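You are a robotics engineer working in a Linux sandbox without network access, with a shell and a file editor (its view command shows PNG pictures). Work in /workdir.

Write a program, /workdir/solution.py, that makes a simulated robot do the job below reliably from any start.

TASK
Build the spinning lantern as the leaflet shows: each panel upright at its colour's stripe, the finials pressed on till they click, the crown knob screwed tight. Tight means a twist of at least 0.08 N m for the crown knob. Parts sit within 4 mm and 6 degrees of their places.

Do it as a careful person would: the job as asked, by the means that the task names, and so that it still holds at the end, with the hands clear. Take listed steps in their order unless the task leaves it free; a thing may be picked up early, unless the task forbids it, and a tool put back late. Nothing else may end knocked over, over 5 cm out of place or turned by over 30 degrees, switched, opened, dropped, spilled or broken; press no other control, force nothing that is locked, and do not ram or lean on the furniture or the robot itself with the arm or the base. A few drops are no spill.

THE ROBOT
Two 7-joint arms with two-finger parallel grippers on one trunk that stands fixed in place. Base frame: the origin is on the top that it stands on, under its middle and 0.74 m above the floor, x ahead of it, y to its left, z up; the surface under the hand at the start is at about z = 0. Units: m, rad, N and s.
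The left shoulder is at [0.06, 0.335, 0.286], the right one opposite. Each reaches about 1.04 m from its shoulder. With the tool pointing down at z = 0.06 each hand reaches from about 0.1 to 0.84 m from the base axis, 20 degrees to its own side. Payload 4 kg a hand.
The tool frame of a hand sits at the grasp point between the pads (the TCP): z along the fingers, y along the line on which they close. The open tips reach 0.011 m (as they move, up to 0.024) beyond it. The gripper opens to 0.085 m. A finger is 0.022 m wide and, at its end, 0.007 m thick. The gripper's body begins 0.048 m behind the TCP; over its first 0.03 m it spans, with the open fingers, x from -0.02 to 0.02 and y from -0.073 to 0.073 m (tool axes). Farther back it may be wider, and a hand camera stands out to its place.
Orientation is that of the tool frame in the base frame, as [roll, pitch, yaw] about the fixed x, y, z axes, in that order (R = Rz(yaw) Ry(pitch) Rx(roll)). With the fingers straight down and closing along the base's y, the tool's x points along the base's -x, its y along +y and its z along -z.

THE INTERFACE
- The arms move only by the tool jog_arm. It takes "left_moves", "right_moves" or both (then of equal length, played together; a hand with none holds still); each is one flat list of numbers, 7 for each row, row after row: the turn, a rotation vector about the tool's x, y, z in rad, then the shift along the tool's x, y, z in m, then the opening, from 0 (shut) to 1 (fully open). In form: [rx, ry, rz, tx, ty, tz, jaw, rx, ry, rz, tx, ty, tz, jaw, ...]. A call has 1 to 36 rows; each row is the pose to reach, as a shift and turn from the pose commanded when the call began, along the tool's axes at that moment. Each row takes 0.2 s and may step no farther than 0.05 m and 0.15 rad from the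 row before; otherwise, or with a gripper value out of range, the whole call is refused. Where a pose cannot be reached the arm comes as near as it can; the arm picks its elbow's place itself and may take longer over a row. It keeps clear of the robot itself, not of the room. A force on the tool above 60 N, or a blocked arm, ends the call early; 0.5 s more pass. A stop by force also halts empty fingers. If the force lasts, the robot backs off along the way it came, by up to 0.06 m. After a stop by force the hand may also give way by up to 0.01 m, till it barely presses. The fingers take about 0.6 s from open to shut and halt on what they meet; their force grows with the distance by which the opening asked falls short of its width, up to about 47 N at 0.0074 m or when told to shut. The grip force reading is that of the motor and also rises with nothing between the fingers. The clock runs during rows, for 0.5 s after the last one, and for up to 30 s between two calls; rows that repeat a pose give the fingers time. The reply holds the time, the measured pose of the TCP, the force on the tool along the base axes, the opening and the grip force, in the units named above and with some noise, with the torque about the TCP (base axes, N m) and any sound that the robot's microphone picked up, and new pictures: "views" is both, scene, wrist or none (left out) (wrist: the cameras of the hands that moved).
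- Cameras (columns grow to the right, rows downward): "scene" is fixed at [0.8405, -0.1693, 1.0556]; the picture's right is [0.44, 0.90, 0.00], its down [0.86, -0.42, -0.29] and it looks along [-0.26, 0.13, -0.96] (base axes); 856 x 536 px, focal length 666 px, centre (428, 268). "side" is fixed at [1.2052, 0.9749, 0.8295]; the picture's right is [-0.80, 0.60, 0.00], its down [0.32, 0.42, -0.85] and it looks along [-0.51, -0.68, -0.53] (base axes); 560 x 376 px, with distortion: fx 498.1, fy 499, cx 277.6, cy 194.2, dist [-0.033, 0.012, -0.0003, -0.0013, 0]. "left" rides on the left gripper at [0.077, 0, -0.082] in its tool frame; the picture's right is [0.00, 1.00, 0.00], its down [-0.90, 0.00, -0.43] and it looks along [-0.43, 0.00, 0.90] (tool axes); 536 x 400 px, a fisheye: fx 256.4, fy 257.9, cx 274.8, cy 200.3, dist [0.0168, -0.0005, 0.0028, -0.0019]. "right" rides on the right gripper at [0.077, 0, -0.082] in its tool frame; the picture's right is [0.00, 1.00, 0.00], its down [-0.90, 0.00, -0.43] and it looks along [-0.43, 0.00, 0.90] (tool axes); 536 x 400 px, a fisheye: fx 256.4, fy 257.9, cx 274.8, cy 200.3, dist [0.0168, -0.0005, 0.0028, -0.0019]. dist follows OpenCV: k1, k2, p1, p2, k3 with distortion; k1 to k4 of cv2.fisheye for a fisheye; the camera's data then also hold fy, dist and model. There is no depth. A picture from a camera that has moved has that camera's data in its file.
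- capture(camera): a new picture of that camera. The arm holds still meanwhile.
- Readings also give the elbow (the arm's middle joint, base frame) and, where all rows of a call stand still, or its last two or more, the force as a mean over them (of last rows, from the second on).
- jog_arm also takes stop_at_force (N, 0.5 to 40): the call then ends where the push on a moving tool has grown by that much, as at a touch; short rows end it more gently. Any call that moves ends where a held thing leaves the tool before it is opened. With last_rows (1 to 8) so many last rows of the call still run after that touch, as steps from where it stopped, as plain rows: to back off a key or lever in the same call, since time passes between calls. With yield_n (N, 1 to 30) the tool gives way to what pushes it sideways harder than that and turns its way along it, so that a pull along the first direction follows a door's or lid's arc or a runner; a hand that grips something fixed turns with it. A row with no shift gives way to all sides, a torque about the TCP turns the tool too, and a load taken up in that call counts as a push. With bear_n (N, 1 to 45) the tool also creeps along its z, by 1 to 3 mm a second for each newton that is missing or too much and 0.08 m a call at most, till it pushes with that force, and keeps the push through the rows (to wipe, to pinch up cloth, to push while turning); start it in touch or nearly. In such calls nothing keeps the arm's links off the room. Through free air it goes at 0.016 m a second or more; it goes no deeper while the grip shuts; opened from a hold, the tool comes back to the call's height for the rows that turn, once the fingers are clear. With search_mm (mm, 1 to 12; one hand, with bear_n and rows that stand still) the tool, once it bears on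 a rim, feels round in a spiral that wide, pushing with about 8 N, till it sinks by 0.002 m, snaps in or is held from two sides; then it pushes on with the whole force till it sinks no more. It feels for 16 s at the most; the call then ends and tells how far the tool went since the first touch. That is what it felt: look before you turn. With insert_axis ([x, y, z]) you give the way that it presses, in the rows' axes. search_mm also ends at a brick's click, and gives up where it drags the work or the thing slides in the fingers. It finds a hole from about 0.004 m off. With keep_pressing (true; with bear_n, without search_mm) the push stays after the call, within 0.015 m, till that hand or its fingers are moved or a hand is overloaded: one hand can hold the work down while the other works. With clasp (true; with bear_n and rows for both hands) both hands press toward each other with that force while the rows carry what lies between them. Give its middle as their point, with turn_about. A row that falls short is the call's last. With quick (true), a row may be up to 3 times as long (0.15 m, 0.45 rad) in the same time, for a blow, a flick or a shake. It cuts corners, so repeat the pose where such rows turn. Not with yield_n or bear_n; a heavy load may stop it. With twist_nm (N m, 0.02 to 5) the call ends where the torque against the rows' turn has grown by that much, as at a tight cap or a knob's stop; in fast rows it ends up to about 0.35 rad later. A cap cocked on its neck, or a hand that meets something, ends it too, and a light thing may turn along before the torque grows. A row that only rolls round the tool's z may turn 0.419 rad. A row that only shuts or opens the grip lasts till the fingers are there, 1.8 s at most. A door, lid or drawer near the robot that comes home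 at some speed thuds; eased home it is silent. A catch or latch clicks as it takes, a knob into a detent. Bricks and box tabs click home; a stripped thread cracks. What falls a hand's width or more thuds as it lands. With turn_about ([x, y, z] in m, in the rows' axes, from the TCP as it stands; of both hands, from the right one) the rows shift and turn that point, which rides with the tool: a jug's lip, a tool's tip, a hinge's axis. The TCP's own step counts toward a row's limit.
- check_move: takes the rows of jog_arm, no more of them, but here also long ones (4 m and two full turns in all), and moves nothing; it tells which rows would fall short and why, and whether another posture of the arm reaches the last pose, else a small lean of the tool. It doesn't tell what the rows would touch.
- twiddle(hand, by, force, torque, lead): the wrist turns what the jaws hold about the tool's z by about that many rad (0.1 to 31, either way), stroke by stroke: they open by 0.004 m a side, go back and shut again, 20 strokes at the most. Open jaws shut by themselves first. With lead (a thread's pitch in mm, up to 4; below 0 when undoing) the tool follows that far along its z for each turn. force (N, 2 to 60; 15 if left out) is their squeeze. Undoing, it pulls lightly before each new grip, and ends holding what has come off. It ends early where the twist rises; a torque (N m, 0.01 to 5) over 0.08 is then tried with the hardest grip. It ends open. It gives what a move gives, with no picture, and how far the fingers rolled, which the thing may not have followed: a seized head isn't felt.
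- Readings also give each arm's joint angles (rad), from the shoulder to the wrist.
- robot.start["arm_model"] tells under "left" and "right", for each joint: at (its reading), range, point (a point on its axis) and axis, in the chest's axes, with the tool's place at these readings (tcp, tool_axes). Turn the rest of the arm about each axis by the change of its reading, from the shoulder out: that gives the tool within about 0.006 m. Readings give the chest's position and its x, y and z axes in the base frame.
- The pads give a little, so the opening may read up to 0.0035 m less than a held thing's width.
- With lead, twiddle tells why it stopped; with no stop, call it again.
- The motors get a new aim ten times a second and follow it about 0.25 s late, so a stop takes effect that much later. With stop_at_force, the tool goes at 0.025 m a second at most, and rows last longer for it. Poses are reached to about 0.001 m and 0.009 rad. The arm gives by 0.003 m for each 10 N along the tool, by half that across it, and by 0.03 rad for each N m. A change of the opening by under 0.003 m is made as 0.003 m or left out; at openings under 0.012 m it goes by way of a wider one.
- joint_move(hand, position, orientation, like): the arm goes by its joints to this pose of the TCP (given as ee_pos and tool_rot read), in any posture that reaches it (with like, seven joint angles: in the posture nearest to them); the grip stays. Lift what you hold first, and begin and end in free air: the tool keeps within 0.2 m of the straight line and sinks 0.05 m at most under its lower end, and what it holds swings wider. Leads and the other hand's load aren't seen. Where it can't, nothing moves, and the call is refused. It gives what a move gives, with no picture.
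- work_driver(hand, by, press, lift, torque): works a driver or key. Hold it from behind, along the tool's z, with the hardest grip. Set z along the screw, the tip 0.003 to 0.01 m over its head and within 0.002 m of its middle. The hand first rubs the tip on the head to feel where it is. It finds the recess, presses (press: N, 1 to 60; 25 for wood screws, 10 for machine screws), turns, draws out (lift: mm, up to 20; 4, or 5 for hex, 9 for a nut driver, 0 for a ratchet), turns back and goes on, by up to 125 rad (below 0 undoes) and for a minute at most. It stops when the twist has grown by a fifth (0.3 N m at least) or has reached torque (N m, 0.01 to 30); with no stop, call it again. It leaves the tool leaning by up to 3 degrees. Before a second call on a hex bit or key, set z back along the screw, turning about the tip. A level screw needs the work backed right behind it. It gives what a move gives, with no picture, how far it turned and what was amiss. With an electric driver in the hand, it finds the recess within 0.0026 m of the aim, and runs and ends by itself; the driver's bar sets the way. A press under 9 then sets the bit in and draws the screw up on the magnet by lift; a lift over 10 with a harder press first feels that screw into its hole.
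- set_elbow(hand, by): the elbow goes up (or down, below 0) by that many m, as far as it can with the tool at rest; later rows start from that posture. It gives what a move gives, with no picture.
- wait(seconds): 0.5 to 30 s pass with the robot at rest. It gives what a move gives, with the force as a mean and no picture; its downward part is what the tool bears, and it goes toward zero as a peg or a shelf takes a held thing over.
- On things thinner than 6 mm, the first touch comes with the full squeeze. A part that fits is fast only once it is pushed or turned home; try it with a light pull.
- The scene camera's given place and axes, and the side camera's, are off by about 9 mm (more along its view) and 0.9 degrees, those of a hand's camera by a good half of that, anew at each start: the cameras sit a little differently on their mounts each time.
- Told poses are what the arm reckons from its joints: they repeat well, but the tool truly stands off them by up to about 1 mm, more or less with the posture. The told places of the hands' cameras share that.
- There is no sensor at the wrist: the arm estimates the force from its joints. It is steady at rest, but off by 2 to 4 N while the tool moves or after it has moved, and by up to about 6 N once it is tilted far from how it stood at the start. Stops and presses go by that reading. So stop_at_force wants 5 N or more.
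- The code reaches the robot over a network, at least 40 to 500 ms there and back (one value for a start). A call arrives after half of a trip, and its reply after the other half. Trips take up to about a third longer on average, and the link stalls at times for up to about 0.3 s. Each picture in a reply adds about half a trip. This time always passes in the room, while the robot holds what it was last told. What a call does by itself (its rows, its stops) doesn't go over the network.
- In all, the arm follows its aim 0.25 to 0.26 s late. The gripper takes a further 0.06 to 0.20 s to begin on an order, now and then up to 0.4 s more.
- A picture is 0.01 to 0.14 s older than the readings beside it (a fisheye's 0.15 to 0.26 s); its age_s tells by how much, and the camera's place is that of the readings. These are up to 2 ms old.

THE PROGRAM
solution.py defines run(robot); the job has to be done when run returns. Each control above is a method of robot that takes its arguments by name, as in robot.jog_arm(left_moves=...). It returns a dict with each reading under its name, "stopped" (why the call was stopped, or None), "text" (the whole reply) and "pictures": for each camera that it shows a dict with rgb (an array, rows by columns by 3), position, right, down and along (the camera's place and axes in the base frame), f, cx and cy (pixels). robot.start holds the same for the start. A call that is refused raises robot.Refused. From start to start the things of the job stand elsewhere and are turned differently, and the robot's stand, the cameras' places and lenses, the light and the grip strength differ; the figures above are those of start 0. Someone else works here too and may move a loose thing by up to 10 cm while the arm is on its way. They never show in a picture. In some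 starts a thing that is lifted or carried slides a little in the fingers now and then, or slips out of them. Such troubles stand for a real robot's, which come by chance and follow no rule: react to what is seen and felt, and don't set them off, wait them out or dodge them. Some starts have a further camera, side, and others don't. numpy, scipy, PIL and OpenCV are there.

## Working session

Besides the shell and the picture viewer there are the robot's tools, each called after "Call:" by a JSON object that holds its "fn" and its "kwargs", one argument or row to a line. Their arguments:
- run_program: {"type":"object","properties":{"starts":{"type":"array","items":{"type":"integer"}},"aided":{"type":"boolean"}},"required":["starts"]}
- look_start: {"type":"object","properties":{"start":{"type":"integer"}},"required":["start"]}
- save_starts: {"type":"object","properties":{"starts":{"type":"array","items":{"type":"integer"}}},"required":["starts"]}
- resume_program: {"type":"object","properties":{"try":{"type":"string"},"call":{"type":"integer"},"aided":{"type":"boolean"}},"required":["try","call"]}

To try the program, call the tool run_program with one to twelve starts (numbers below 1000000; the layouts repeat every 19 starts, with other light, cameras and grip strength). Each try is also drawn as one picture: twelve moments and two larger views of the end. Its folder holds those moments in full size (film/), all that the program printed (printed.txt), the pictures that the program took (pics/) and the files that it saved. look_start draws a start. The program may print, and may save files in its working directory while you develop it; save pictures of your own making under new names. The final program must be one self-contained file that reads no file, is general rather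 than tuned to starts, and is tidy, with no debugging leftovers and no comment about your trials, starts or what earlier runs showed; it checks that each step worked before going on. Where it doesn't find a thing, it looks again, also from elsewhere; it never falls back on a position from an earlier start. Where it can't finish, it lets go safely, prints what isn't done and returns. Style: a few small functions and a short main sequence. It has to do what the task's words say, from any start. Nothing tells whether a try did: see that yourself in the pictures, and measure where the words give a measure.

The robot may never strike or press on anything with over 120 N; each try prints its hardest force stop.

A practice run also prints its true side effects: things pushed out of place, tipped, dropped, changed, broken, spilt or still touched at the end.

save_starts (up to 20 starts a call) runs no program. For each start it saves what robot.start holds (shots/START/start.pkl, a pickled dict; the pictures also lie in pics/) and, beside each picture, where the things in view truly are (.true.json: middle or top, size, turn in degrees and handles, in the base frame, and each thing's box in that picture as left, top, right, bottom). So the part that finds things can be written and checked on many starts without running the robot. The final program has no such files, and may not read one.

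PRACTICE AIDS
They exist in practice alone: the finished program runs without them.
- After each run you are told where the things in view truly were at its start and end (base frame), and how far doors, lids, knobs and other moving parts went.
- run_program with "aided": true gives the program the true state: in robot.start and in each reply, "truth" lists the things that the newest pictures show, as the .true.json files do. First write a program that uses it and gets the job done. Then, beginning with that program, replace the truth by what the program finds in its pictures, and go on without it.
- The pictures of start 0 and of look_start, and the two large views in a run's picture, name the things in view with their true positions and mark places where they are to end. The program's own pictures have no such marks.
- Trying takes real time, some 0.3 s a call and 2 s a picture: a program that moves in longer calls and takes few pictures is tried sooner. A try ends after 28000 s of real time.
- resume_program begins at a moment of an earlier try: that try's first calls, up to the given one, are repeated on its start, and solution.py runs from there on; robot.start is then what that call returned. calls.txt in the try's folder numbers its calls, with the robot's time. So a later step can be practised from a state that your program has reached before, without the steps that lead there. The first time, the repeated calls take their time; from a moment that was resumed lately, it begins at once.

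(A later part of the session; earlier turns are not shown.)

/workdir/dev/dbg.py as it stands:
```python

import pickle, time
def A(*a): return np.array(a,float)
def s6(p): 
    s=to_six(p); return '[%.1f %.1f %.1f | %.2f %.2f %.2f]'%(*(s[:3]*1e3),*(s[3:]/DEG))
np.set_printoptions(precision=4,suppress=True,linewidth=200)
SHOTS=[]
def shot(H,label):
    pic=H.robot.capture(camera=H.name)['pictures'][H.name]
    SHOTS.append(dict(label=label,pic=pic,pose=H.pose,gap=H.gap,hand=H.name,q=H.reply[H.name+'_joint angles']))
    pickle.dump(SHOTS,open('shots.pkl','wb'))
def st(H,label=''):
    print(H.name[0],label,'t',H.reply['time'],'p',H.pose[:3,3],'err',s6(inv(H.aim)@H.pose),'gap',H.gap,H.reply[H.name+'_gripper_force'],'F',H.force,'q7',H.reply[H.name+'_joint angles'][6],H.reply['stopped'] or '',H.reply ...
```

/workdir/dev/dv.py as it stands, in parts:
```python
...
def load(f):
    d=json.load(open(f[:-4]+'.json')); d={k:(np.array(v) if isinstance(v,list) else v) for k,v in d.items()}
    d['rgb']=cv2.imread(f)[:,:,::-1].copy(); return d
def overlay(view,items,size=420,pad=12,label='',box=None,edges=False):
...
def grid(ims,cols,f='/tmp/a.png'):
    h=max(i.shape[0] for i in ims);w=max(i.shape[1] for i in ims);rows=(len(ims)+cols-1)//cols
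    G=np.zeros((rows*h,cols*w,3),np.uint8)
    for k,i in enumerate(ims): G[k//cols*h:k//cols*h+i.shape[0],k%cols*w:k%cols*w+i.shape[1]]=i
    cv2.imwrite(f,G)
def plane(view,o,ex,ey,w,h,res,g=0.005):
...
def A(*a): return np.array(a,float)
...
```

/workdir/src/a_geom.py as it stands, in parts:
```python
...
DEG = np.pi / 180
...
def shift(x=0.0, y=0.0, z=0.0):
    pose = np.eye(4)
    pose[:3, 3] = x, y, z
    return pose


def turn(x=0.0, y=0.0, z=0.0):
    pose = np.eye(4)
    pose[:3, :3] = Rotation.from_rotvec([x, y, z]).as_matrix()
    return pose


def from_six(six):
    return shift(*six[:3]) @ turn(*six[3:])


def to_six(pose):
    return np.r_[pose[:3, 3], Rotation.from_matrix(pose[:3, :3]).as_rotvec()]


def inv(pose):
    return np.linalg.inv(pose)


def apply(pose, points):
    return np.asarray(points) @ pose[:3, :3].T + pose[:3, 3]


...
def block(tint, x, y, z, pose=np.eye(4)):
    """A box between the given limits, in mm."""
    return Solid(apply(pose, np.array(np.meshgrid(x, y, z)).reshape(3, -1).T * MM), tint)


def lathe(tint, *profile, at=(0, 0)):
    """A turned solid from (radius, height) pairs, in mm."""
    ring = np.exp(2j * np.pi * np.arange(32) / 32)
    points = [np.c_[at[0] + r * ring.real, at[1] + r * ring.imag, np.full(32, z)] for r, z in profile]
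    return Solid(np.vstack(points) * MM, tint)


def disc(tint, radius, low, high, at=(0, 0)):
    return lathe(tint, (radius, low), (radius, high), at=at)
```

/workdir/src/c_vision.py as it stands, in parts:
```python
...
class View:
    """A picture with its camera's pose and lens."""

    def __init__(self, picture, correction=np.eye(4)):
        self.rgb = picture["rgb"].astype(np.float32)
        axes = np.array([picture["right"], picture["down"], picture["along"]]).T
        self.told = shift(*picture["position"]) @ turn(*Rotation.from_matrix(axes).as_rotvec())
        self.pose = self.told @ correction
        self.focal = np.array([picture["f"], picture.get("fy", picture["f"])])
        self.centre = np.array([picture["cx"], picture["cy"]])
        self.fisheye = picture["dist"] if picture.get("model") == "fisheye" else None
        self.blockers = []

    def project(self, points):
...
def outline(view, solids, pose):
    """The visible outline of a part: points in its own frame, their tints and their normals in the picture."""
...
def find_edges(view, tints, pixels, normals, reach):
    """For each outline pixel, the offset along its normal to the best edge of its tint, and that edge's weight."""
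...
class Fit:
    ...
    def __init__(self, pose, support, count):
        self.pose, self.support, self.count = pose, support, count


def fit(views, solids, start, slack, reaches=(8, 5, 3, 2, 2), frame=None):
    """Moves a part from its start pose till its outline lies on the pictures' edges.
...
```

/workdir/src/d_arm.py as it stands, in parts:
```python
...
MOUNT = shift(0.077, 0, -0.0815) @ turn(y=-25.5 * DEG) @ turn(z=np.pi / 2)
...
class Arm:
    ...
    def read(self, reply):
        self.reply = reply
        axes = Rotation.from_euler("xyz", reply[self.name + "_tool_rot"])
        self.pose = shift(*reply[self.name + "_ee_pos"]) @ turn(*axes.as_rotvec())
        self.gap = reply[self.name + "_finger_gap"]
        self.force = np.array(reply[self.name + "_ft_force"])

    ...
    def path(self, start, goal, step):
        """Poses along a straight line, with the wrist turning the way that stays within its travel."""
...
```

```bash
cd /workdir
cat > /tmp/t2.py <<'E'
for f in ('src/a_geom.py','src/c_vision.py','src/d_arm.py','dev/dv.py'): exec(open('/workdir/'+f).read())
S=pickle.load(open('/workdir/runs/004_start0/shots.pkl','rb'))
print([(i,s['hand'][0],s['label']) for i,s in enumerate(S)])
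M=np.array([to_six(inv(MOUNT)@inv(s['pose'])@View(s['pic']).told) for s in S])*1e3
print(M.mean(0),M.std(0))
def plinth(L=42.5,a=62,b=76,s=55.5,h=6):
    return [block(t,(a,b),(-L,L),(25.99,26),turn(z=k*np.pi/2)) for k,t in enumerate(('bright','green','blue','red'))]
P0=shift(.578,-.002,0)@turn(z=-10*DEG)
CORR={}
for h in ('left','right'):
    V=[View(s['pic']) for s in S if s['hand']==h and s['label']=='cal']
    F=[fit([v],plinth(),P0,[.01,.01,.01,.05,.05,.05],reaches=(10,8,5,3,2,2)) for v in V]
    print([round(f.support,2) for f in F])
    pts=np.array([[x,y,.026] for x in(-.07,.07) for y in (-.07,.07)])
    seen=[apply(inv(v.told)@f.pose,pts) for v,f in zip(V,F)]
    def res(x): return np.concatenate([(apply(v.told@from_six(x[:6]),s)-apply(shift(*x[6:9])@turn(z=x[9]),pts)).ravel()*1e3 for v,s in zip(V,seen)])
    for zfix in (0,1):
        r=least_squares(lambda x:np.r_[res(x),x[8]*1e5*zfix,x[2]*10],np.r_[np.zeros(6),.578,0,0,-.17],x_scale=.001)
        print(h,r.x[:3]*1e3,r.x[3:6]/DEG,r.x[6:9]*1e3,r.x[9]/DEG,'rms',res(r.x).std()); 
    print(res(r.x).reshape(-1,4,3).mean(1))
    CORR[h]=from_six(r.x[:6])
pickle.dump(CORR,open('/workdir/dev/corr0.pkl','wb'))
ims=[cv2.resize(s['pic']['rgb'][:,:,::-1],None,fx=1.1,fy=1.1) for s in S if s['label'].endswith(('side','held')) and 'finial' not in s['label']]
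grid(ims[::2]+ims[1::2],3)
E
python3 /tmp/t2.py
```

```text
[(0, 'r', 'cal'), (1, 'r', 'cal'), (2, 'r', 'cal'), (3, 'r', 'cal'), (4, 'r', 'cal'), (5, 'r', 'fingers'), (6, 'r', 'fingers'), (7, 'r', 'fingers'), (8, 'l', 'cal'), (9, 'l', 'cal'), (10, 'l', 'cal'), (11, 'l', 'cal'), (12, 'l', 'cal'), (13, 'l', 'fingers'), (14, 'l', 'fingers'), (15, 'l', 'fingers'), (16, 'l', 'spindle open'), (17, 'l', 'spindle gripped'), (18, 'r', 'spindle side'), (19, 'l', 'spindle held'), (20, 'l', 'post open'), (21, 'l', 'post gripped'), (22, 'r', 'post side'), (23, 'l', 'post held'), (24, 'l', 'finial open'), (25, 'l', 'finial gripped'), (26, 'r', 'finial side'), (27, 'l', 'finial held'), (28, 'l', 'roof open'), (29, 'l', 'roof gripped'), (30, 'r', 'roof side'), (31, 'l', 'roof held')]
[ 0.114  0.057  0.007  0.153 -0.608  0.286] [0.393 0.411 0.296 0.868 0.995 1.02 ]
[0.98, 0.95, 0.99, 0.98, 0.97]
left [ -0.028 -16.474  31.66 ] [0.323 0.227 0.002] [578.699  -1.811 -37.578] -9.599922591035279 rms 0.7190101314590833
left [-0.171 -0.236 -2.246] [ 0.34   0.308 -0.15 ] [578.767  -1.88   -0.   ] -9.427573537674574 rms 0.7229258914955551
[[ 0.472  0.214 -1.533]
 [-0.212 -0.085 -0.005]
 [-0.228 -0.244 -0.249]
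 [-0.57   0.236 -0.148]
 [ 0.538 -0.121  1.934]]
[0.97, 0.99, 0.99, 0.94, 0.99]
right [ -1.841  18.615 -19.421] [-0.495 -0.13  -0.105] [579.586  -2.594  30.048] -9.460536849690415 rms 0.7613364361339503
right [-1.979  5.616  7.676] [-0.502 -0.054 -0.264] [579.549  -2.525   0.   ] -9.283831727539205 rms 0.7628167129077142
[[ 0.884 -0.369 -0.913]
 [-0.536  0.443 -1.113]
 [ 0.717 -0.008  0.931]
 [-0.741 -0.266 -0.322]
 [-0.324  0.201  1.418]]
```

View /tmp/a.png

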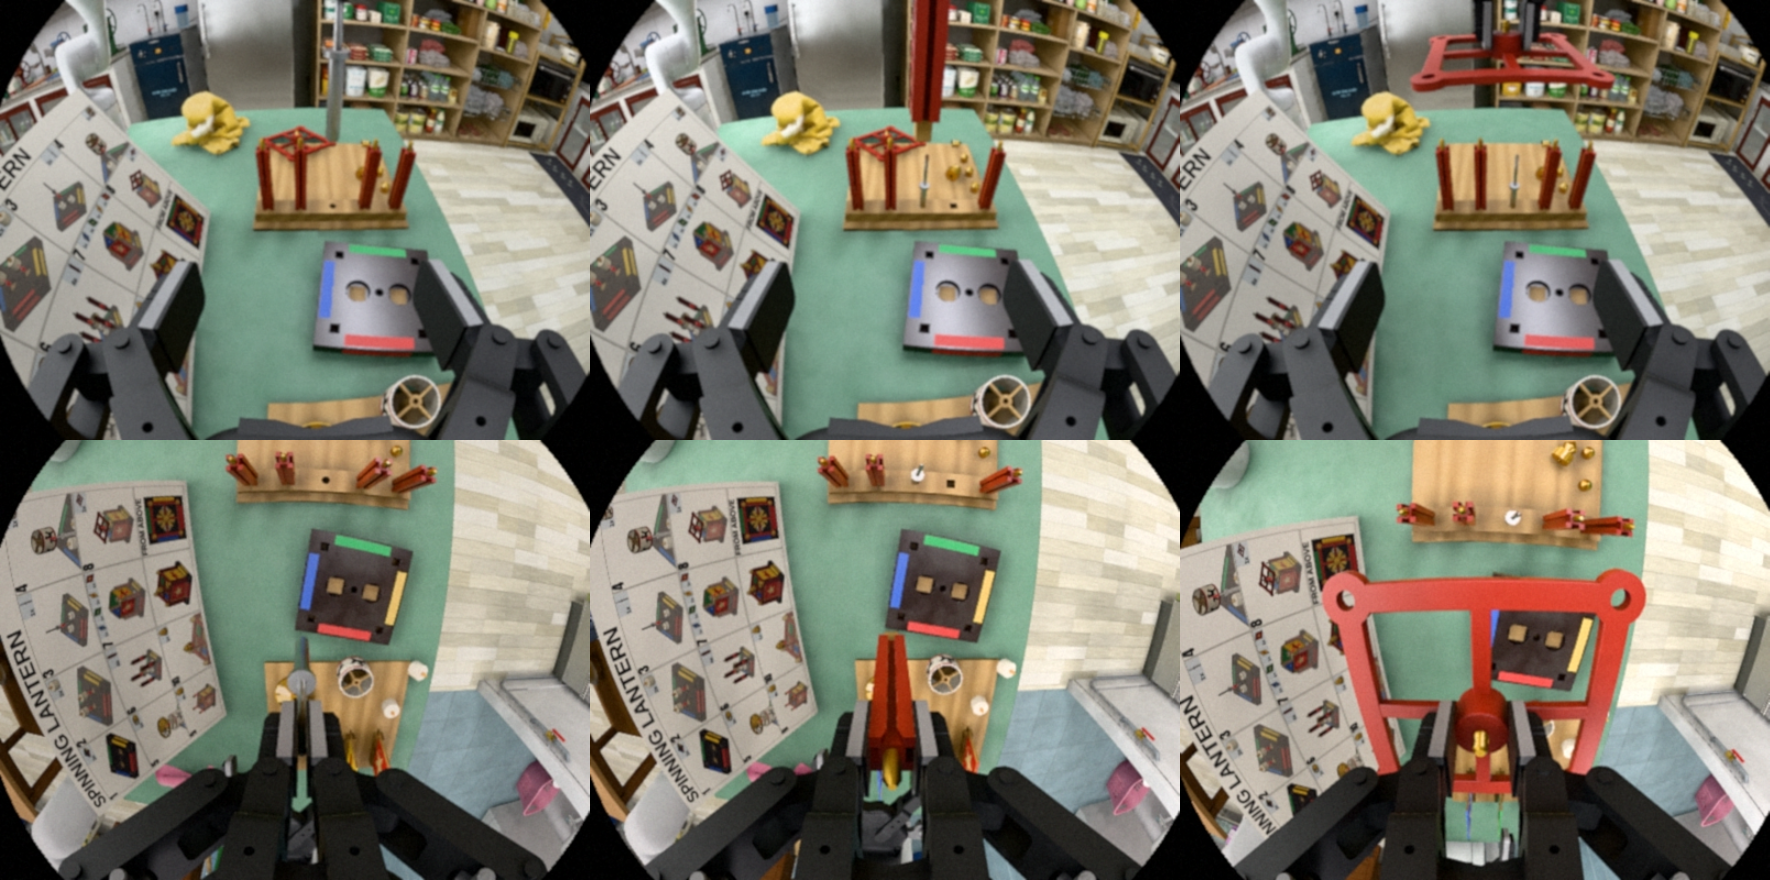

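```bash
cd /workdir; cat > /tmp/t3.py <<'E'
for f in ('src/a_geom.py','src/c_vision.py','src/d_arm.py','dev/dv.py'): exec(open('/workdir/'+f).read())
S=pickle.load(open('/workdir/runs/004_start0/shots.pkl','rb'))
def plinth(L=42.5,a=62,b=76,s=55.5,h=6):
    return [block(t,(a,b),(-L,L),(25.99,26),turn(z=k*np.pi/2)) for k,t in enumerate(('bright','green','blue','red'))]
P0=shift(.578,-.002,0)@turn(z=-10*DEG)
for h in ('left','right'):
    SS=[s for s in S if s['hand']==h and s['label'] in('cal','spindle held','post held','spindle side')]
    V=[View(s['pic']) for s in SS]
    F=[fit([v],plinth(),P0,[.01,.01,.01,.05,.05,.05],reaches=(10,8,5,3,2,2)) for v in V]
    D=[]
    for v,f in zip(V,F):
        pts,ti,px,n=outline(v,plinth(),f.pose); off,w=find_edges(v,ti,px,n,2); m=(w>.6)&(abs(off)<1.2)
        D.append((pts[m],n[m],px[m]+off[m,None]*n[m]))
    f0,c0,k0=V[0].focal.copy(),V[0].centre.copy(),V[0].fisheye.copy()
    n=len(V)
    def res(x,mode,pr):
        out=[]
        for i,(v,s,(p,nn,g)) in enumerate(zip(V,SS,D)):
            v.focal=f0*(1+x[10]+A(0,x[14]));v.centre=c0+x[11:13]*100; v.fisheye=k0+A(x[15],0,0,0)
            base=v.told if mode=='cam' else s['pose']@MOUNT
            v.pose=base@from_six(x[16+6*i:22+6*i])@from_six(x[:6])
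            q=p*A(1+x[13],1+x[13],1)
            out.append(np.sum((v.project(apply(shift(*x[6:9])@turn(z=x[9]),q))-g)*nn,1)/.3)
        return np.concatenate(out+[x[16:]/np.tile([5e-4]*3+[1e-3]*3,n),x[10:16]/pr,[x[8]/1e-5]])
    for mode in('cam','tool'):
      for pr in ([1e-7]*6,[1e-7,1e-7,1e-7,1,1e-7,1e-7],[1]*6):
        x0=np.r_[np.zeros(6),.578,-.002,0,-.17,np.zeros(6+6*n)]
        r=least_squares(res,x0,args=(mode,np.array(pr)),x_scale=.001);x=r.x
        print(h,mode,'cost %.0f'%r.cost,x[:3]*1e3,x[3:6]/DEG,'P',x[6:8]*1e3,round(x[9]/DEG,2),'f,c,scale,asp,k',x[10:16]*100,'view rms',(x[16:].reshape(-1,6)*1e3).std(0))
E
python3 /tmp/t3.py
```

```text
left cam cost 412 [ 0.11  -0.028 -2.94 ] [0.338 0.099 0.192] P [579.07   -2.006] -9.82 f,c,scale,asp,k [-0. -0. -0. -0. -0.  0.] view rms [0.492 0.473 1.418 0.665 0.762 1.083]
left cam cost 373 [ 0.796 -1.04   2.418] [ 0.383 -0.035  0.388] P [578.445  -2.046] -10.05 f,c,scale,asp,k [ 0.    -0.    -0.    -1.861 -0.     0.   ] view rms [0.153 0.184 0.207 0.474 0.724 1.09 ]
left cam cost 336 [0.128 0.259 2.357] [ 0.679 -0.687  0.823] P [578.177  -2.033] -10.55 f,c,scale,asp,k [ 1.055 -3.101  0.494 -3.008 -0.292  1.471] view rms [0.135 0.15  0.12  0.506 0.709 1.16 ]
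left tool cost 409 [-0.385 -0.114 -2.837] [ 0.328  0.263 -0.155] P [579.072  -2.154] -9.37 f,c,scale,asp,k [-0. -0. -0. -0. -0.  0.] view rms [0.458 0.568 1.417 0.786 0.415 0.556]
left tool cost 369 [ 0.316 -1.141  2.58 ] [0.373 0.126 0.043] P [578.44   -2.199] -9.61 f,c,scale,asp,k [ 0.    -0.    -0.    -1.882 -0.     0.   ] view rms [0.125 0.337 0.155 0.64  0.428 0.586]
left tool cost 332 [-0.442  0.078  2.491] [ 0.649 -0.54   0.439] P [578.188  -2.179] -10.06 f,c,scale,asp,k [ 1.086 -3.297  0.513 -3.048 -0.281  1.423] view rms [0.138 0.292 0.203 0.617 0.454 0.705]
right cam cost 438 [-1.903  6.189  7.875] [-0.347 -0.236  0.25 ] P [579.463  -2.627] -9.86 f,c,scale,asp,k [ 0.  0.  0. -0. -0.  0.] view rms [0.362 0.508 0.815 1.045 0.491 1.385]
right cam cost 434 [-1.796  5.885  9.685] [-0.354 -0.247  0.276] P [579.237  -2.643] -9.89 f,c,scale,asp,k [ 0.     0.     0.    -0.725 -0.     0.   ] view rms [0.218 0.443 0.679 0.915 0.485 1.364]
right cam cost 381 [-2.517  7.452  8.804] [ 0.179 -0.527  0.415] P [578.963  -2.507] -10.03 f,c,scale,asp,k [ 0.749 -1.825 -0.767 -1.139 -0.415  1.314] view rms [0.196 0.547 0.713 1.111 0.633 1.338]
right tool cost 432 [-1.726  6.467  7.828] [-0.359 -0.296  0.375] P [578.84  -2.41] -9.96 f,c,scale,asp,k [ 0.  0.  0. -0. -0.  0.] view rms [0.309 0.421 0.741 0.94  0.57  1.293]
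right tool cost 426 [-1.586  6.065 10.226] [-0.368 -0.311  0.41 ] P [578.541  -2.431] -9.99 f,c,scale,asp,k [ 0.     0.     0.    -0.961 -0.     0.   ] view rms [0.12  0.21  0.477 0.577 0.479 1.28 ]
right tool cost 370 [-2.34   7.834  9.281] [ 0.111 -0.607  0.563] P [578.248  -2.292] -10.16 f,c,scale,asp,k [ 0.765 -1.911 -0.333 -1.367 -0.422  1.362] view rms [0.146 0.346 0.511 0.649 0.529 1.284]
```

```bash
cd /workdir; cat >> /tmp/t3.py <<'E'
    print('---')
    for pr in ([1,1e-7,1e-7,1e-7,1e-7,1e-7],[1,1,1,1e-7,1e-7,1e-7],[1,1,1,1e-7,1,1]):
        r=least_squares(res,x0,args=('tool',np.array(pr)),x_scale=.001);x=r.x
        print(h,'cost %.0f'%r.cost,x[:3]*1e3,x[3:6]/DEG,'P',x[6:8]*1e3,round(x[9]/DEG,2),'f,c,scale,asp,k',x[10:16]*100,'view rms',(x[16:].reshape(-1,6)*1e3).std(0),len(r.fun))
    for v in V: v.focal=f0;v.centre=c0;v.fisheye=k0;v.pose=v.told
    for v,f,(p,nn,g) in zip(V,F,D):
        e=np.sum((g-v.project(apply(f.pose,p)))*nn,1)
        k=np.round(np.arctan2(p[:,1],p[:,0])/(np.pi/2)).astype(int)%4; rad=abs(p[:,:2]).max(1)*1e3; tan=abs(p[:,:2]).min(1)*1e3
        pts,ti,px,n2=outline(v,[block('dark',(-78,78),(-78,78),(0,26))],f.pose); off,w=find_edges(v,ti,px,n2,3); sc=np.linalg.norm(apply(f.pose,pts)-v.pose[:3,3],axis=1)/256*1e3
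        print('h %.0f'%(v.pose[2,3]*1e3),s6(f.pose),np.array([[np.mean(e[(k==j)&(abs(rad-a)<.01)&(tan<40)]) for a in(62,76)] for j in range(4)]).ravel().round(2),'outer top %.2f bottom %.2f'%(np.median((off*sc)[(w>.5)&(pts[:,2]>.025)]),np.median((off*sc)[(w>.5)&(pts[:,2]<.001)])))
E
sed -i "s/for mode in('cam','tool'):/for mode in():/; s/^    print('---')/    x0=np.r_[np.zeros(6),.578,-.002,0,-.17,np.zeros(6+6*n)]/" /tmp/t3.py; python3 -W ignore /tmp/t3.py
```

```text
left cost 404 [ 0.095 -0.135 -1.157] [0.338 0.091 0.149] P [578.937  -2.226] -9.71 f,c,scale,asp,k [-0.558 -0.    -0.    -0.    -0.     0.   ] view rms [0.383 0.466 1.042 0.768 0.459 0.565] 1935
left cost 389 [-0.907 -2.342 -0.998] [ 1.296  0.262 -0.645] P [579.135  -2.077] -8.88 f,c,scale,asp,k [-0.569 -0.957 -6.211 -0.    -0.     0.   ] view rms [0.461 0.401 0.868 0.749 0.492 0.751] 1935
left cost 346 [1.536 2.788 3.217] [ 1.607 -1.306  2.408] P [578.266  -2.59 ] -12.23 f,c,scale,asp,k [-2.016 -2.221 -2.742 -0.    -0.644  2.622] view rms [0.37  0.514 0.411 0.898 0.687 0.83 ] 1935
h 331 [582.8 -2.0 -3.0 | -0.22 -0.60 -9.66] [ 0.11  0.09 -0.02  0.06  0.01  0.01 -0.04 -0.05] outer top 1.18 bottom nan
h 282 [579.7 0.9 -1.6 | 0.36 -0.26 -9.80] [ 0.25  0.33  0.06  0.07 -0.08 -0.03  0.02 -0.02] outer top 1.02 bottom nan
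h 281 [575.7 -1.0 -1.9 | 0.22 0.22 -9.82] [ 0.15  0.15  0.05 -0.02  0.06  0.05 -0.01 -0.03] outer top 1.11 bottom nan
h 281 [576.8 -4.2 -1.8 | -0.12 -0.10 -9.64] [ 0.18  0.12  0.11  0.15  0.01  0.   -0.21 -0.09] outer top 1.16 bottom nan
h 171 [577.1 -1.4 0.2 | 0.07 0.43 -9.56] [0.21 0.1  0.15 0.07 0.07 0.12 0.04 0.03] outer top 0.86 bottom nan
h 442 [578.8 -5.6 -4.9 | -0.12 -0.24 -9.61] [ 0.03  0.01 -0.    0.03 -0.12 -0.13 -0.17 -0.09] outer top 1.61 bottom 1.47
h 452 [578.7 -5.8 -4.8 | -0.22 -0.13 -9.66] [-0.04 -0.02 -0.02  0.02 -0.15 -0.12 -0.2  -0.14] outer top 1.56 bottom 1.48
right cost 415 [-1.98   6.349  3.888] [-0.373 -0.216  0.286] P [579.111  -2.239] -9.85 f,c,scale,asp,k [ 1.462 -0.     0.    -0.    -0.     0.   ] view rms [0.421 0.499 1.376 0.831 0.561 1.292] 1739
right cost 414 [-1.987  6.961  3.883] [-0.601 -0.217  0.321] P [579.044  -2.236] -9.88 f,c,scale,asp,k [ 1.478  0.029  1.589 -0.    -0.     0.   ] view rms [0.384 0.533 1.393 0.7   0.52  1.237] 1739
right cost 379 [-2.34   9.123  8.784] [ 0.27  -0.623  0.616] P [578.374  -2.388] -10.22 f,c,scale,asp,k [-0.308 -1.734 -0.371 -0.    -0.543  1.722] view rms [0.166 0.671 0.563 0.598 0.614 1.315] 1739
h 331 [571.1 3.5 3.0 | 0.36 -0.11 -9.42] [ 0.17  0.04  0.01  0.09 -0.01 -0.02 -0.12 -0.05] outer top 1.24 bottom nan
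h 281 [581.7 8.7 3.1 | 0.58 -0.27 -9.56] [ 0.16  0.12  0.06  0.04 -0.02 -0.01 -0.08 -0.06] outer top 1.15 bottom nan
h 282 [591.1 -5.1 5.1 | 0.26 -0.69 -9.35] [ 0.2   0.14  0.06  0.03  0.07  0.08 -0.01  0.  ] outer top 1.13 bottom nan
h 281 [578.1 -13.9 3.8 | -0.48 -0.00 -9.61] [ 0.21  0.33  0.07  0.01 -0.03  0.08  0.03 -0.04] outer top 1.02 bottom nan
h 171 [589.0 -4.6 5.7 | 0.03 -0.36 -9.55] [0.15 0.3  0.15 0.14 0.12 0.05 0.05 0.07] outer top 0.77 bottom nan
h 355 [583.6 -2.6 11.8 | -0.12 -0.02 -9.92] [  nan   nan  0.02 -0.02  0.43  0.41  0.07  0.52] outer top 1.07 bottom 0.40
```

```bash
cd /workdir; sed -i "s/L=42.5,a=62,b=76/L=42,a=61,b=75/; s/for mode in():/for mode in('cam','tool'):/" /tmp/t3.py /tmp/t2.py; python3 -W ignore /tmp/t3.py | grep -v "^h"; python3 /tmp/t2.py | tail -n +3
```

```text
left cam cost 390 [ 0.732 -0.611  1.158] [ 0.407 -0.037  0.39 ] P [578.554  -2.054] -10.05 f,c,scale,asp,k [-0. -0. -0. -0. -0. -0.] view rms [0.181 0.178 0.442 0.53  0.743 1.106]
left cam cost 387 [ 0.91  -0.879  2.565] [ 0.419 -0.072  0.443] P [578.39   -2.065] -10.11 f,c,scale,asp,k [-0.    -0.    -0.    -0.495 -0.    -0.   ] view rms [0.153 0.183 0.193 0.505 0.745 1.109]
left cam cost 376 [ 1.01  -1.282  2.951] [ 1.272 -0.3    0.728] P [578.613  -2.135] -10.44 f,c,scale,asp,k [-1.328 -0.44  -4.778  0.913 -0.122 -0.054] view rms [0.244 0.137 0.2   0.535 0.834 1.193]
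left tool cost 386 [ 0.243 -0.701  1.259] [0.397 0.127 0.043] P [578.556  -2.207] -9.6 f,c,scale,asp,k [-0. -0. -0. -0. -0. -0.] view rms [0.143 0.333 0.434 0.689 0.43  0.614]
left tool cost 383 [ 0.431 -0.981  2.727] [0.409 0.089 0.098] P [578.385  -2.218] -9.66 f,c,scale,asp,k [-0.    -0.    -0.    -0.517 -0.    -0.   ] view rms [0.134 0.329 0.152 0.672 0.455 0.623]
left tool cost 372 [ 0.442 -1.443  3.092] [ 1.251 -0.167  0.358] P [578.622  -2.279] -9.97 f,c,scale,asp,k [-1.312 -0.658 -4.777  0.882 -0.115 -0.088] view rms [0.214 0.304 0.174 0.688 0.599 0.745]
left cost 383 [ 0.614 -0.718  2.575] [ 0.406 -0.01   0.286] P [578.45   -2.262] -9.87 f,c,scale,asp,k [-0.442 -0.    -0.    -0.    -0.    -0.   ] view rms [0.141 0.306 0.189 0.694 0.478 0.623] 1936
left cost 379 [ 0.038 -1.758  2.609] [ 0.849  0.011 -0.089] P [578.557  -2.187] -9.48 f,c,scale,asp,k [-0.435 -0.829 -2.897 -0.    -0.    -0.   ] view rms [0.136 0.35  0.161 0.701 0.474 0.693] 1936
left cost 373 [-0.167 -2.323  2.883] [ 1.002  0.112 -0.257] P [578.608  -2.152] -9.29 f,c,scale,asp,k [-0.43  -0.748 -4.087  0.     0.005 -0.472] view rms [0.152 0.385 0.181 0.669 0.486 0.713] 1936
right cam cost 389 [-1.716  5.654 11.488] [-0.347 -0.258  0.317] P [579.01   -2.671] -9.93 f,c,scale,asp,k [ 0.  0. -0.  0. -0. -0.] view rms [0.216 0.533 0.763 0.909 0.525 1.347]
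right cam cost 385 [-1.823  5.959  9.63 ] [-0.341 -0.246  0.291] P [579.242  -2.655] -9.9 f,c,scale,asp,k [ 0.     0.     0.     0.754 -0.    -0.   ] view rms [0.238 0.437 0.703 0.875 0.474 1.368]
right cam cost 373 [-1.878  6.473 11.678] [ 0.298 -0.359  0.378] P [579.091  -2.78 ] -10.01 f,c,scale,asp,k [-1.082 -0.392 -2.554  1.211 -0.261  0.439] view rms [0.214 0.511 0.676 1.011 0.639 1.471]
right tool cost 378 [-1.543  5.927 11.44 ] [-0.36  -0.318  0.443] P [578.388  -2.452] -10.03 f,c,scale,asp,k [ 0. -0.  0.  0. -0. -0.] view rms [0.157 0.268 0.548 0.439 0.459 1.29 ]
right tool cost 376 [-1.615  6.135 10.17 ] [-0.356 -0.31   0.425] P [578.546  -2.442] -10.01 f,c,scale,asp,k [ 0.     0.     0.     0.515 -0.    -0.   ] view rms [0.126 0.192 0.517 0.509 0.472 1.297]
right tool cost 365 [-1.702  6.862 12.177] [ 0.228 -0.439  0.528] P [578.373  -2.562] -10.13 f,c,scale,asp,k [-1.079 -0.472 -2.118  0.979 -0.268  0.493] view rms [0.162 0.331 0.487 0.651 0.626 1.429]
right cost 377 [-1.594  5.899 10.593] [-0.363 -0.301  0.423] P [578.447  -2.416] -10.0 f,c,scale,asp,k [ 0.318 -0.     0.     0.    -0.    -0.   ] view rms [0.144 0.272 0.527 0.421 0.446 1.29 ] 1742
right cost 377 [-1.628  6.009 10.59 ] [-0.405 -0.317  0.432] P [578.436  -2.412] -10.01 f,c,scale,asp,k [ 0.322 -0.094  0.289  0.    -0.    -0.   ] view rms [0.144 0.278 0.537 0.412 0.445 1.28 ] 1742
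right cost 369 [-1.661  6.004 12.553] [ 0.117 -0.402  0.487] P [578.275  -2.498] -10.08 f,c,scale,asp,k [-0.335 -0.435 -2.075  0.    -0.183  0.236] view rms [0.188 0.199 0.594 0.514 0.546 1.397] 1742
[0.98, 0.95, 0.99, 0.97, 0.98]
left [-0.148 -4.679  9.594] [ 0.408  0.284 -0.069] [578.542  -1.874  -9.209] -9.503564466227862 rms 0.39051837612872453
left [-0.182 -0.701  1.285] [ 0.412  0.304 -0.107] [578.559  -1.891  -0.   ] -9.461325412763218 rms 0.39101835718235856
[[ 0.263  0.121 -0.74 ]
 [-0.082  0.029  0.199]
 [-0.125 -0.246 -0.01 ]
 [-0.4    0.175 -0.004]
 [ 0.345 -0.079  0.555]]
[0.96, 0.99, 0.99, 0.94, 0.99]
right [ -1.827  19.697 -19.343] [-0.411 -0.18   0.049] [579.383  -2.568  33.757] -9.624034027440658 rms 0.5892444442785324
right [-1.978  5.095 11.098] [-0.419 -0.094 -0.129] [579.341  -2.492   0.   ] -9.425975547134017 rms 0.591451217681673
[[ 0.657 -0.301 -0.108]
 [-0.369  0.327 -0.957]
 [ 0.781 -0.033  1.101]
 [-0.586 -0.207 -0.11 ]
 [-0.483  0.214  0.076]]
```

```bash
cd /workdir; python3 - <<'E'
s=open('src/c_vision.py').read()
s=s.replace('''    def __init__(self, picture, correction=np.eye(4)):
        self.rgb = picture["rgb"].astype(np.float32)
        axes = np.array([picture["right"], picture["down"], picture["along"]]).T
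        self.told = shift(*picture["position"]) @ turn(*Rotation.from_matrix(axes).as_rotvec())
        self.pose = self.told @ correction
''','''    def __init__(self, picture, pose):
        self.rgb, self.pose = picture["rgb"].astype(np.float32), pose
''')
open('src/c_vision.py','w').write(s)
E
cat >> dev/dv.py <<'E'
def told(p):
    return shift(*p['position'])@turn(*Rotation.from_matrix(np.array([p['right'],p['down'],p['along']]).T).as_rotvec())
CORR0={'left':from_six(np.r_[A(.243,-.7,1.26)*1e-3,A(.397,.127,.043)*DEG]),'right':from_six(np.r_[A(-1.543,5.927,11.44)*1e-3,A(-.36,-.318,.443)*DEG])}
def V0(f):
    p=load('/workdir/runs/'+f+'.png'); return View(p,told(p)@CORR0[f.split('_')[-1]])
def VS(s): return View(s['pic'],s['pose']@MOUNT@CORR0[s['hand']])
E
cat > dev/ld.py <<'E'
import os
for f in ('src/a_geom.py','src/b_parts.py','src/c_vision.py','src/d_arm.py','dev/dv.py'):
    if os.path.exists('/workdir/'+f): exec(open('/workdir/'+f).read())
E
cat > /tmp/t4.py <<'E'
exec(open('/workdir/dev/ld.py').read())
S=pickle.load(open('/workdir/runs/004_start0/shots.pkl','rb'))
X,Y,Z=np.eye(3)
ims=[]
# z origin of each picture = part bottom + 50 mm
ims.append(plane(VS(S[18]),S[19]['pose'][:3,3]+Z*(.008-.1259+.05),X,Z,.016,.06,.00015))
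ims.append(plane(VS(S[22]),S[23]['pose'][:3,3]+Z*(.010-.1363+.05)-Y*.009,X,Z,.016,.06,.00015))
v=V0('002_start0/pics/010_left')
ims.append(plane(v,A(.534,.159,.078),X,Z,.016,.06,.00015))
v=V0('003_start0/pics/042_left')
a=plane(v,A(.482,.160,.138),Y,-X,.015,.015,.000075)
v=V0('003_start0/pics/046_left')
b=plane(v,A(.586,.157,.145),X,Z,.015,.015,.000075)
ims.append(np.vstack([a,b]))
v=V0('003_start0/pics/039_left')
a=plane(v,A(.641,.216,.018),Y,Z,.015,.015,.000075)
ims.append(np.vstack([a,plane(VS(S[31]),apply(S[31]['pose'],A(0,0,.002)),X,Y,.015,.015,.000075)]))
h=max(i.shape[0] for i in ims)
cv2.imwrite('/tmp/a.png',np.hstack([np.pad(i,((0,h-i.shape[0]),(0,4),(0,0))) for i in ims]))
a=-143*DEG
v=V0('003_start0/pics/032_left')
cv2.imwrite('/tmp/b.png',np.hstack([plane(VS(S[31]),apply(S[31]['pose'],A(0,0,.026)),X,Y,.075,.075,.00022,.01),plane(V0('003_start0/pics/039_left'),A(.61,.245,.021),Y,-X,.025,.025,.0000733)[:682]]))
E
python3 /tmp/t4.py
```

```text
(no output)
```

View /tmp/a.png

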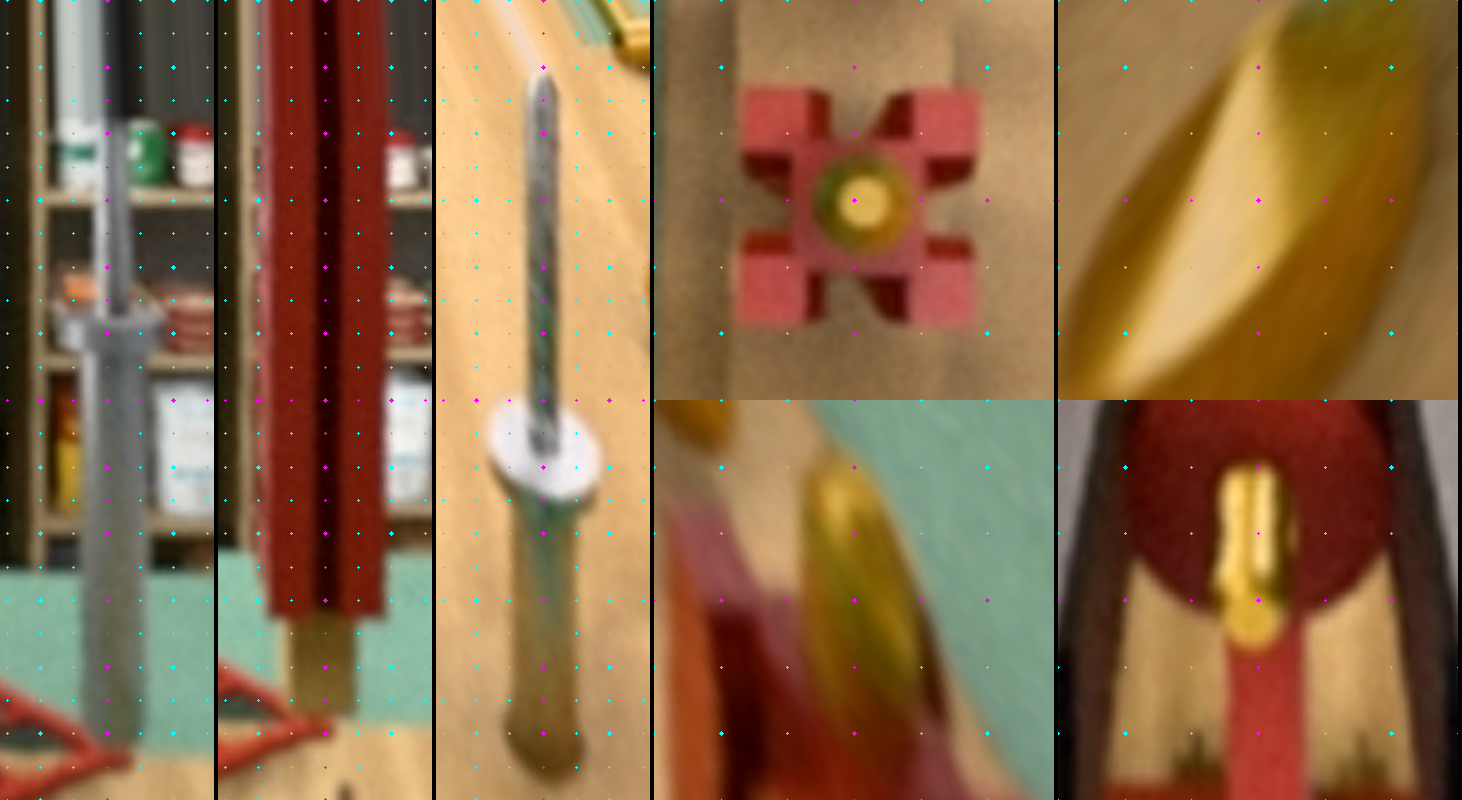

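View /tmp/b.png

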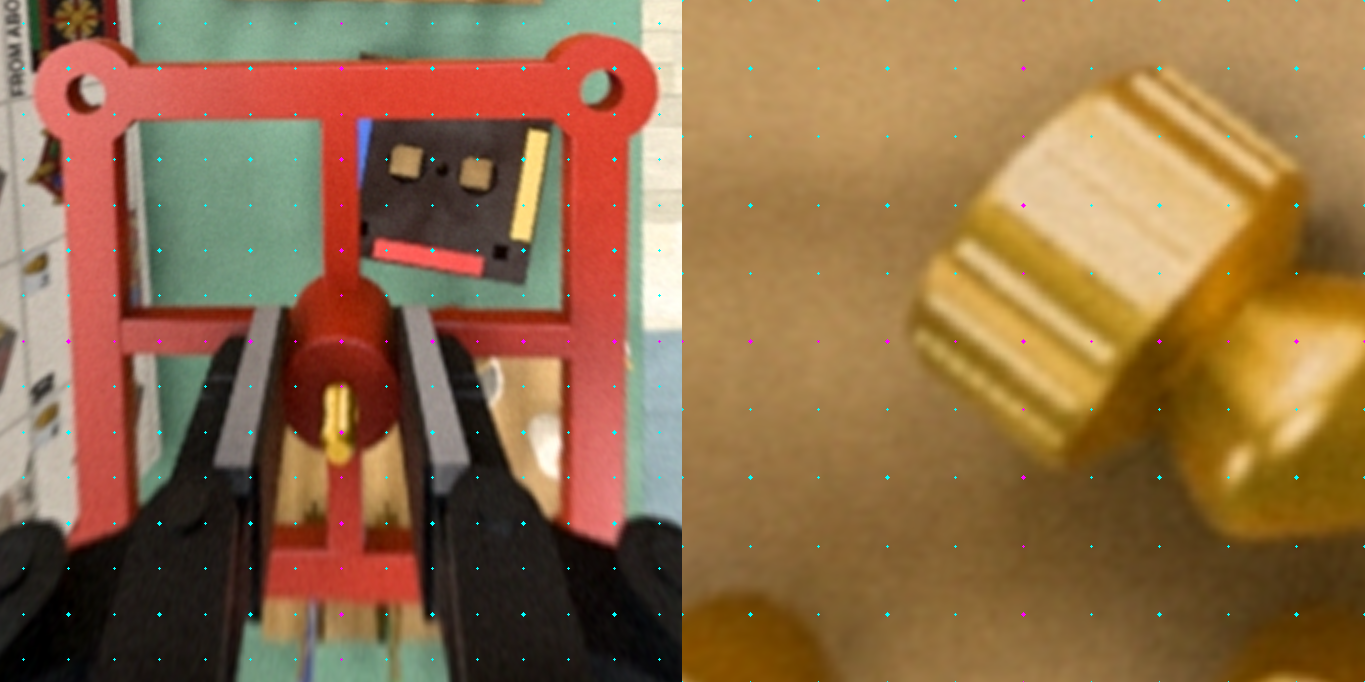

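```bash
cd /workdir; cat >> dev/dv.py <<'E'
def tune(fn,par,groups,free=None,its=(4,3,2,2),prior=1.5):
    """groups: [views,pose,slack]"""
    from scipy.spatial import cKDTree
    names=free or list(par); p0=np.array([par[k] for k in names],float); p=p0.copy()
    mk=lambda p: fn(**{**par,**dict(zip(names,p))})
    xs=[np.zeros(6) for g in groups]
    for g in groups:
        g.append(fit(g[0],mk(p),g[1],g[2]).pose)
    for g,x in zip(groups,xs): x[:]=to_six(inv(g[1])@g[3])/g[2]
    for reach in its:
        M=mk(p);E=[]
        for gi,g in enumerate(groups):
            for v in g[0]:
                pts,ti,px,n=outline(v,M,g[1]@from_six(xs[gi]*g[2])); off,w=find_edges(v,ti,px,n,reach); E.append((gi,v,px+off[:,None]*n,w,px,n))
        def res(z):
            M=mk(z[:len(p)]);o=[]
            for gi,v,goal,w,px0,n0 in E:
                g=groups[gi]; pts,ti,px,n=outline(v,M,g[1]@from_six(z[len(p)+6*gi:len(p)+6*gi+6]*g[2]))
                d,j=cKDTree(np.c_[px,n*3]).query(np.c_[px0,n0*3]); o.append(np.sum((px[j]-goal)*n[j],1)*(d<2.5))
            return np.concatenate(o)
        z=np.r_[p,np.concatenate(xs)]; w=np.concatenate([e[3] for e in E]); r=res(z)
        hs=np.r_[np.full(len(p),.15),np.concatenate([np.minimum(1,np.array([2e-4]*3+[3e-3]*3)/g[2]) for g in groups])]
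        J=np.array([(res(z+h*a)-res(z-h*a))/2/h for h,a in zip(hs,np.eye(len(z)))]).T
        W=np.r_[np.full(len(p),1/prior**2),np.ones(6*len(groups))]; z0=np.r_[p0,np.zeros(6*len(groups))];st=np.zeros(len(z))
        for sc in(reach,1.5,1,.7,.7):
            t=w/(1+((r+J@st)/sc)**2)**2
            st=-np.linalg.solve(J.T*t@J+np.diag(W),J.T@(t*r)+W*(z-z0))
        z+=st;p=z[:len(p)];xs=list(z[len(p):].reshape(-1,6))
    print(fn.__name__,{k:round(float(v),2) for k,v in zip(names,p)})
    ims=[]
    for g,x in zip(groups,xs):
        g[3]=g[1]@from_six(x*g[2]); print('   ',s6(g[3]),round(fit(g[0],mk(p),g[3],g[2],reaches=(2,)).support,2))
        ims+=[overlay(v,[(mk(p),g[3])],size=290) for v in g[0]]
    return ims
E
cat > /tmp/t5.py <<'E'
exec(open('/workdir/dev/ld.py').read())
S=pickle.load(open('/workdir/runs/004_start0/shots.pkl','rb'))
def v3(n): return V0('003_start0/pics/%03d_%s'%(n,'right' if n<30 else 'left'))
FLAT=A(.004,.004,.0004,.002,.002,.002);FLATY=A(.004,.004,.0004,.002,.002,.05);FREE=A(.004,.004,.004,.1,.1,.1)
ims=[]
def tea(r,h): return [disc('white',r,0,h),lathe(None,(2,h),(3,h+4),(.5,h+12))]
ims+=tune(tea,dict(r=15,h=22),[[[v3(13)],shift(.665,-.22,.008),FLAT],[[v3(16)],shift(.665,-.22,.008),FLAT]])[:1]
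def drum(r,h,ri,hub,hole,hh): return [disc('white',r,0,h),disc('dark',ri,h,h+.01),disc('gold',hub,h+hh-.01,h+hh+.02),disc('dark',hole,h+hh,h+hh+.03)]
ims+=tune(drum,dict(r=27,h=40,ri=25.5,hub=7,hole=3,hh=0.01),[[[v3(10)],shift(.598,-.147,.008),FLAT],[[v3(13)],shift(.598,-.147,.008),FLAT],[[V0('002_start0/pics/010_left')],shift(.588,-.147,.008),FLAT]],free=['r','h','ri','hub','hole'])
def vane(r,lo,hi,h,hole): return [disc('gold',r,lo,hi),disc(None,8,0,h),disc('dark',hole,h,h+.02)]
ims+=tune(vane,dict(r=36,lo=1,hi=5,h=20,hole=3),[[[v3(n)],shift(.487,-.19,.008),FLAT] for n in (5,7,19)])[:2]
def mkp(t):
  def panel(w,lo,hi,top): return [block(None,(-49,49),(-1.5,1.5),(0,top-.1)),block(t,(-w,w),(-1.6,-1.5),(lo,hi)),block(t,(-w,w),(1.5,1.6),(lo,hi)),block(t,(-49,49),(-1.5,1.5),(top-.1,top))]
  return panel
PS=A(.004,.004,.0004,.05,.002,.03)
ims+=tune(mkp('blue'),dict(w=42,lo=7,hi=98,top=105),[[[v3(n)],shift(.476,-.325,.008)@turn(z=np.pi/2),PS] for n in (19,26)],free=['w','hi','top'])[:1]
ims+=tune(mkp('red'),dict(w=42,lo=7,hi=98,top=105),[[[v3(n)],shift(.65,-.325,.008)@turn(z=np.pi/2),PS] for n in (16,)],free=['w','hi','top'])
def finial(r,s,h,t): return [lathe('gold',(r,0),(r,s),(t,h))]
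def lying(x,y,z,yaw,mid): return shift(x,y,z)@turn(z=yaw*DEG)@turn(y=np.pi/2)@shift(z=-mid)
v=v3(39)
def at(v,u,w,z):
    from scipy.optimize import fsolve
    return fsolve(lambda p:v.project(A(p[0],p[1],z))-A(u,w),v.pose[:2,3]+.01)
G=[[[v],shift(*at(v,68+a/1.5,(b-510)/1.5,.019),.008),FLAT] for a,b in ((104,808),(230,812),(376,812))]
G+=[[[v],lying(*at(v,68+538/1.5,(803-510)/1.5,.016),.016,0,.011),A(.0004,.004,.004,.3,.002,.002)]]
ims+=tune(finial,dict(r=8,s=14,h=22,t=1),G)[::3]
def knob(r,s,n,b,bh,h): return [disc('gold',r,0,s),lathe('gold',(n,s),(b,bh),(.7,h))]
p=at(v,68+180/1.5,(702-510)/1.5,.021)
ims+=tune(knob,dict(r=13,s=14,n=6,b=10,bh=22,h=33),[[[v3(n)],lying(*p,.021,55,.007),A(.0004,.004,.004,.3,.02,.002)] for n in (39,36)],its=(5,4,3,2,2),prior=3)
def post(h,pr,ps,pt): return [block('red',(-9,9),(-9,9),(16,h)),lathe('gold',(pr,h),(pr,ps),(pt,143))]
PS=A(.003,.003,.0003,.02,.02,.03)
ims+=tune(post,dict(h=127,pr=3.5,ps=137,pt=2),[[[v3(46)],shift(x,y,.010)@turn(z=-DEG),PS] for x,y in ((.586,.157),(.482,.16),(.43,.161))]+[[[VS(S[20])],shift(.586,.157,.01),PS]],prior=3)[::3]
def roof(t,bw,cr,hole,sw,st,hub,hh):
    M=[disc('red',hub,0,hh),disc('gold',3,hh,30)]
    for k in range(4):
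        R=turn(z=k*np.pi/2);c=apply(R,A(55,55,0))[:2]
        M+=[block('red',(55-bw,55+bw),(-55,55),(0,t),R),block('red',(0,55),(-sw,sw),(0,st),R),disc('red',cr,0,t,at=c)]
    return M
ims+=tune(roof,dict(t=6,bw=6,cr=11.5,hole=4,sw=3.5,st=5,hub=12,hh=20),[[[v3(n)],shift(.482,.391,.008)@turn(z=-143*DEG),FREE] for n in (32,34)]+[[[VS(S[30])],shift(.5,.06,.289),FREE]],free=['t','bw','cr','sw','st','hh'],prior=3)[1:]
grid(ims,6)
E
time python3 /tmp/t5.py
```

```text
tea {'r': 15.01, 'h': 20.81}
    [666.4 -220.6 8.0 | 0.00 -0.00 0.00] 0.94
    [666.8 -220.2 8.0 | -0.00 -0.00 0.00] 0.96
drum {'r': 28.57, 'h': 38.45, 'ri': 26.46, 'hub': 7.01, 'hole': 3.0}
    [600.8 -147.8 8.3 | 0.01 -0.02 -0.00] 0.8
    [599.1 -146.6 8.2 | 0.02 -0.00 -0.00] 0.71
    [589.6 -148.1 7.7 | -0.00 0.00 0.00] 0.76
vane {'r': 35.0, 'lo': -1.76, 'hi': 6.08, 'h': 20.89, 'hole': 3.0}
    [486.7 -190.5 9.1 | -0.00 -0.03 -0.00] 0.7
    [488.0 -190.0 6.9 | 0.01 0.01 -0.00] 0.96
    [488.3 -190.2 7.9 | 0.01 -0.00 0.00] 0.77
panel {'w': 41.94, 'hi': 97.78, 'top': 102.98}
    [481.9 -324.8 7.9 | -2.17 -2.18 89.77] 0.94
    [477.2 -323.9 8.0 | -0.86 -0.85 89.80] 0.98
panel {'w': 42.04, 'hi': 97.99, 'top': 102.2}
    [658.1 -325.6 7.9 | -2.69 -2.69 89.77] 0.88
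finial {'r': 7.97, 's': 14.0, 'h': 22.15, 't': 0.63}
    [640.9 216.2 8.0 | -0.00 -0.00 0.00] 0.95
    [642.2 264.1 8.0 | -0.00 -0.00 0.00] 0.84
    [643.1 312.0 8.1 | -0.00 0.00 -0.00] 0.84
    [629.4 373.1 16.0 | -5.36 89.88 5.36] 0.96
knob {'r': 12.11, 's': 15.35, 'n': 5.97, 'b': 10.83, 'bh': 25.57, 'h': 37.69}
    [601.1 245.2 21.0 | -43.70 81.45 44.14] 0.64
    [600.4 246.2 21.0 | -42.83 82.19 42.99] 0.62
post {'h': 127.5, 'pr': 3.52, 'ps': 139.11, 'pt': 1.87}
    [587.0 158.1 10.0 | 0.40 -0.32 -1.07] 0.88
    [482.5 160.2 10.0 | 0.25 0.20 -1.26] 0.89
    [430.4 161.3 10.0 | 0.22 0.20 -0.37] 0.93
    [587.5 157.4 10.0 | 0.07 0.01 -0.77] 0.55
roof {'t': 6.0, 'bw': 5.74, 'cr': 11.56, 'sw': 3.53, 'st': 5.72, 'hh': 19.72}
    [482.1 390.3 8.2 | -1.87 -6.56 -142.67] 0.79
    [481.9 390.2 7.7 | -1.88 -6.43 -142.60] 0.82
    [500.9 59.7 287.6 | 2.98 -1.82 0.57] 0.77
real	0m16.919s
user	0m15.254s
sys	0m0.145s
```

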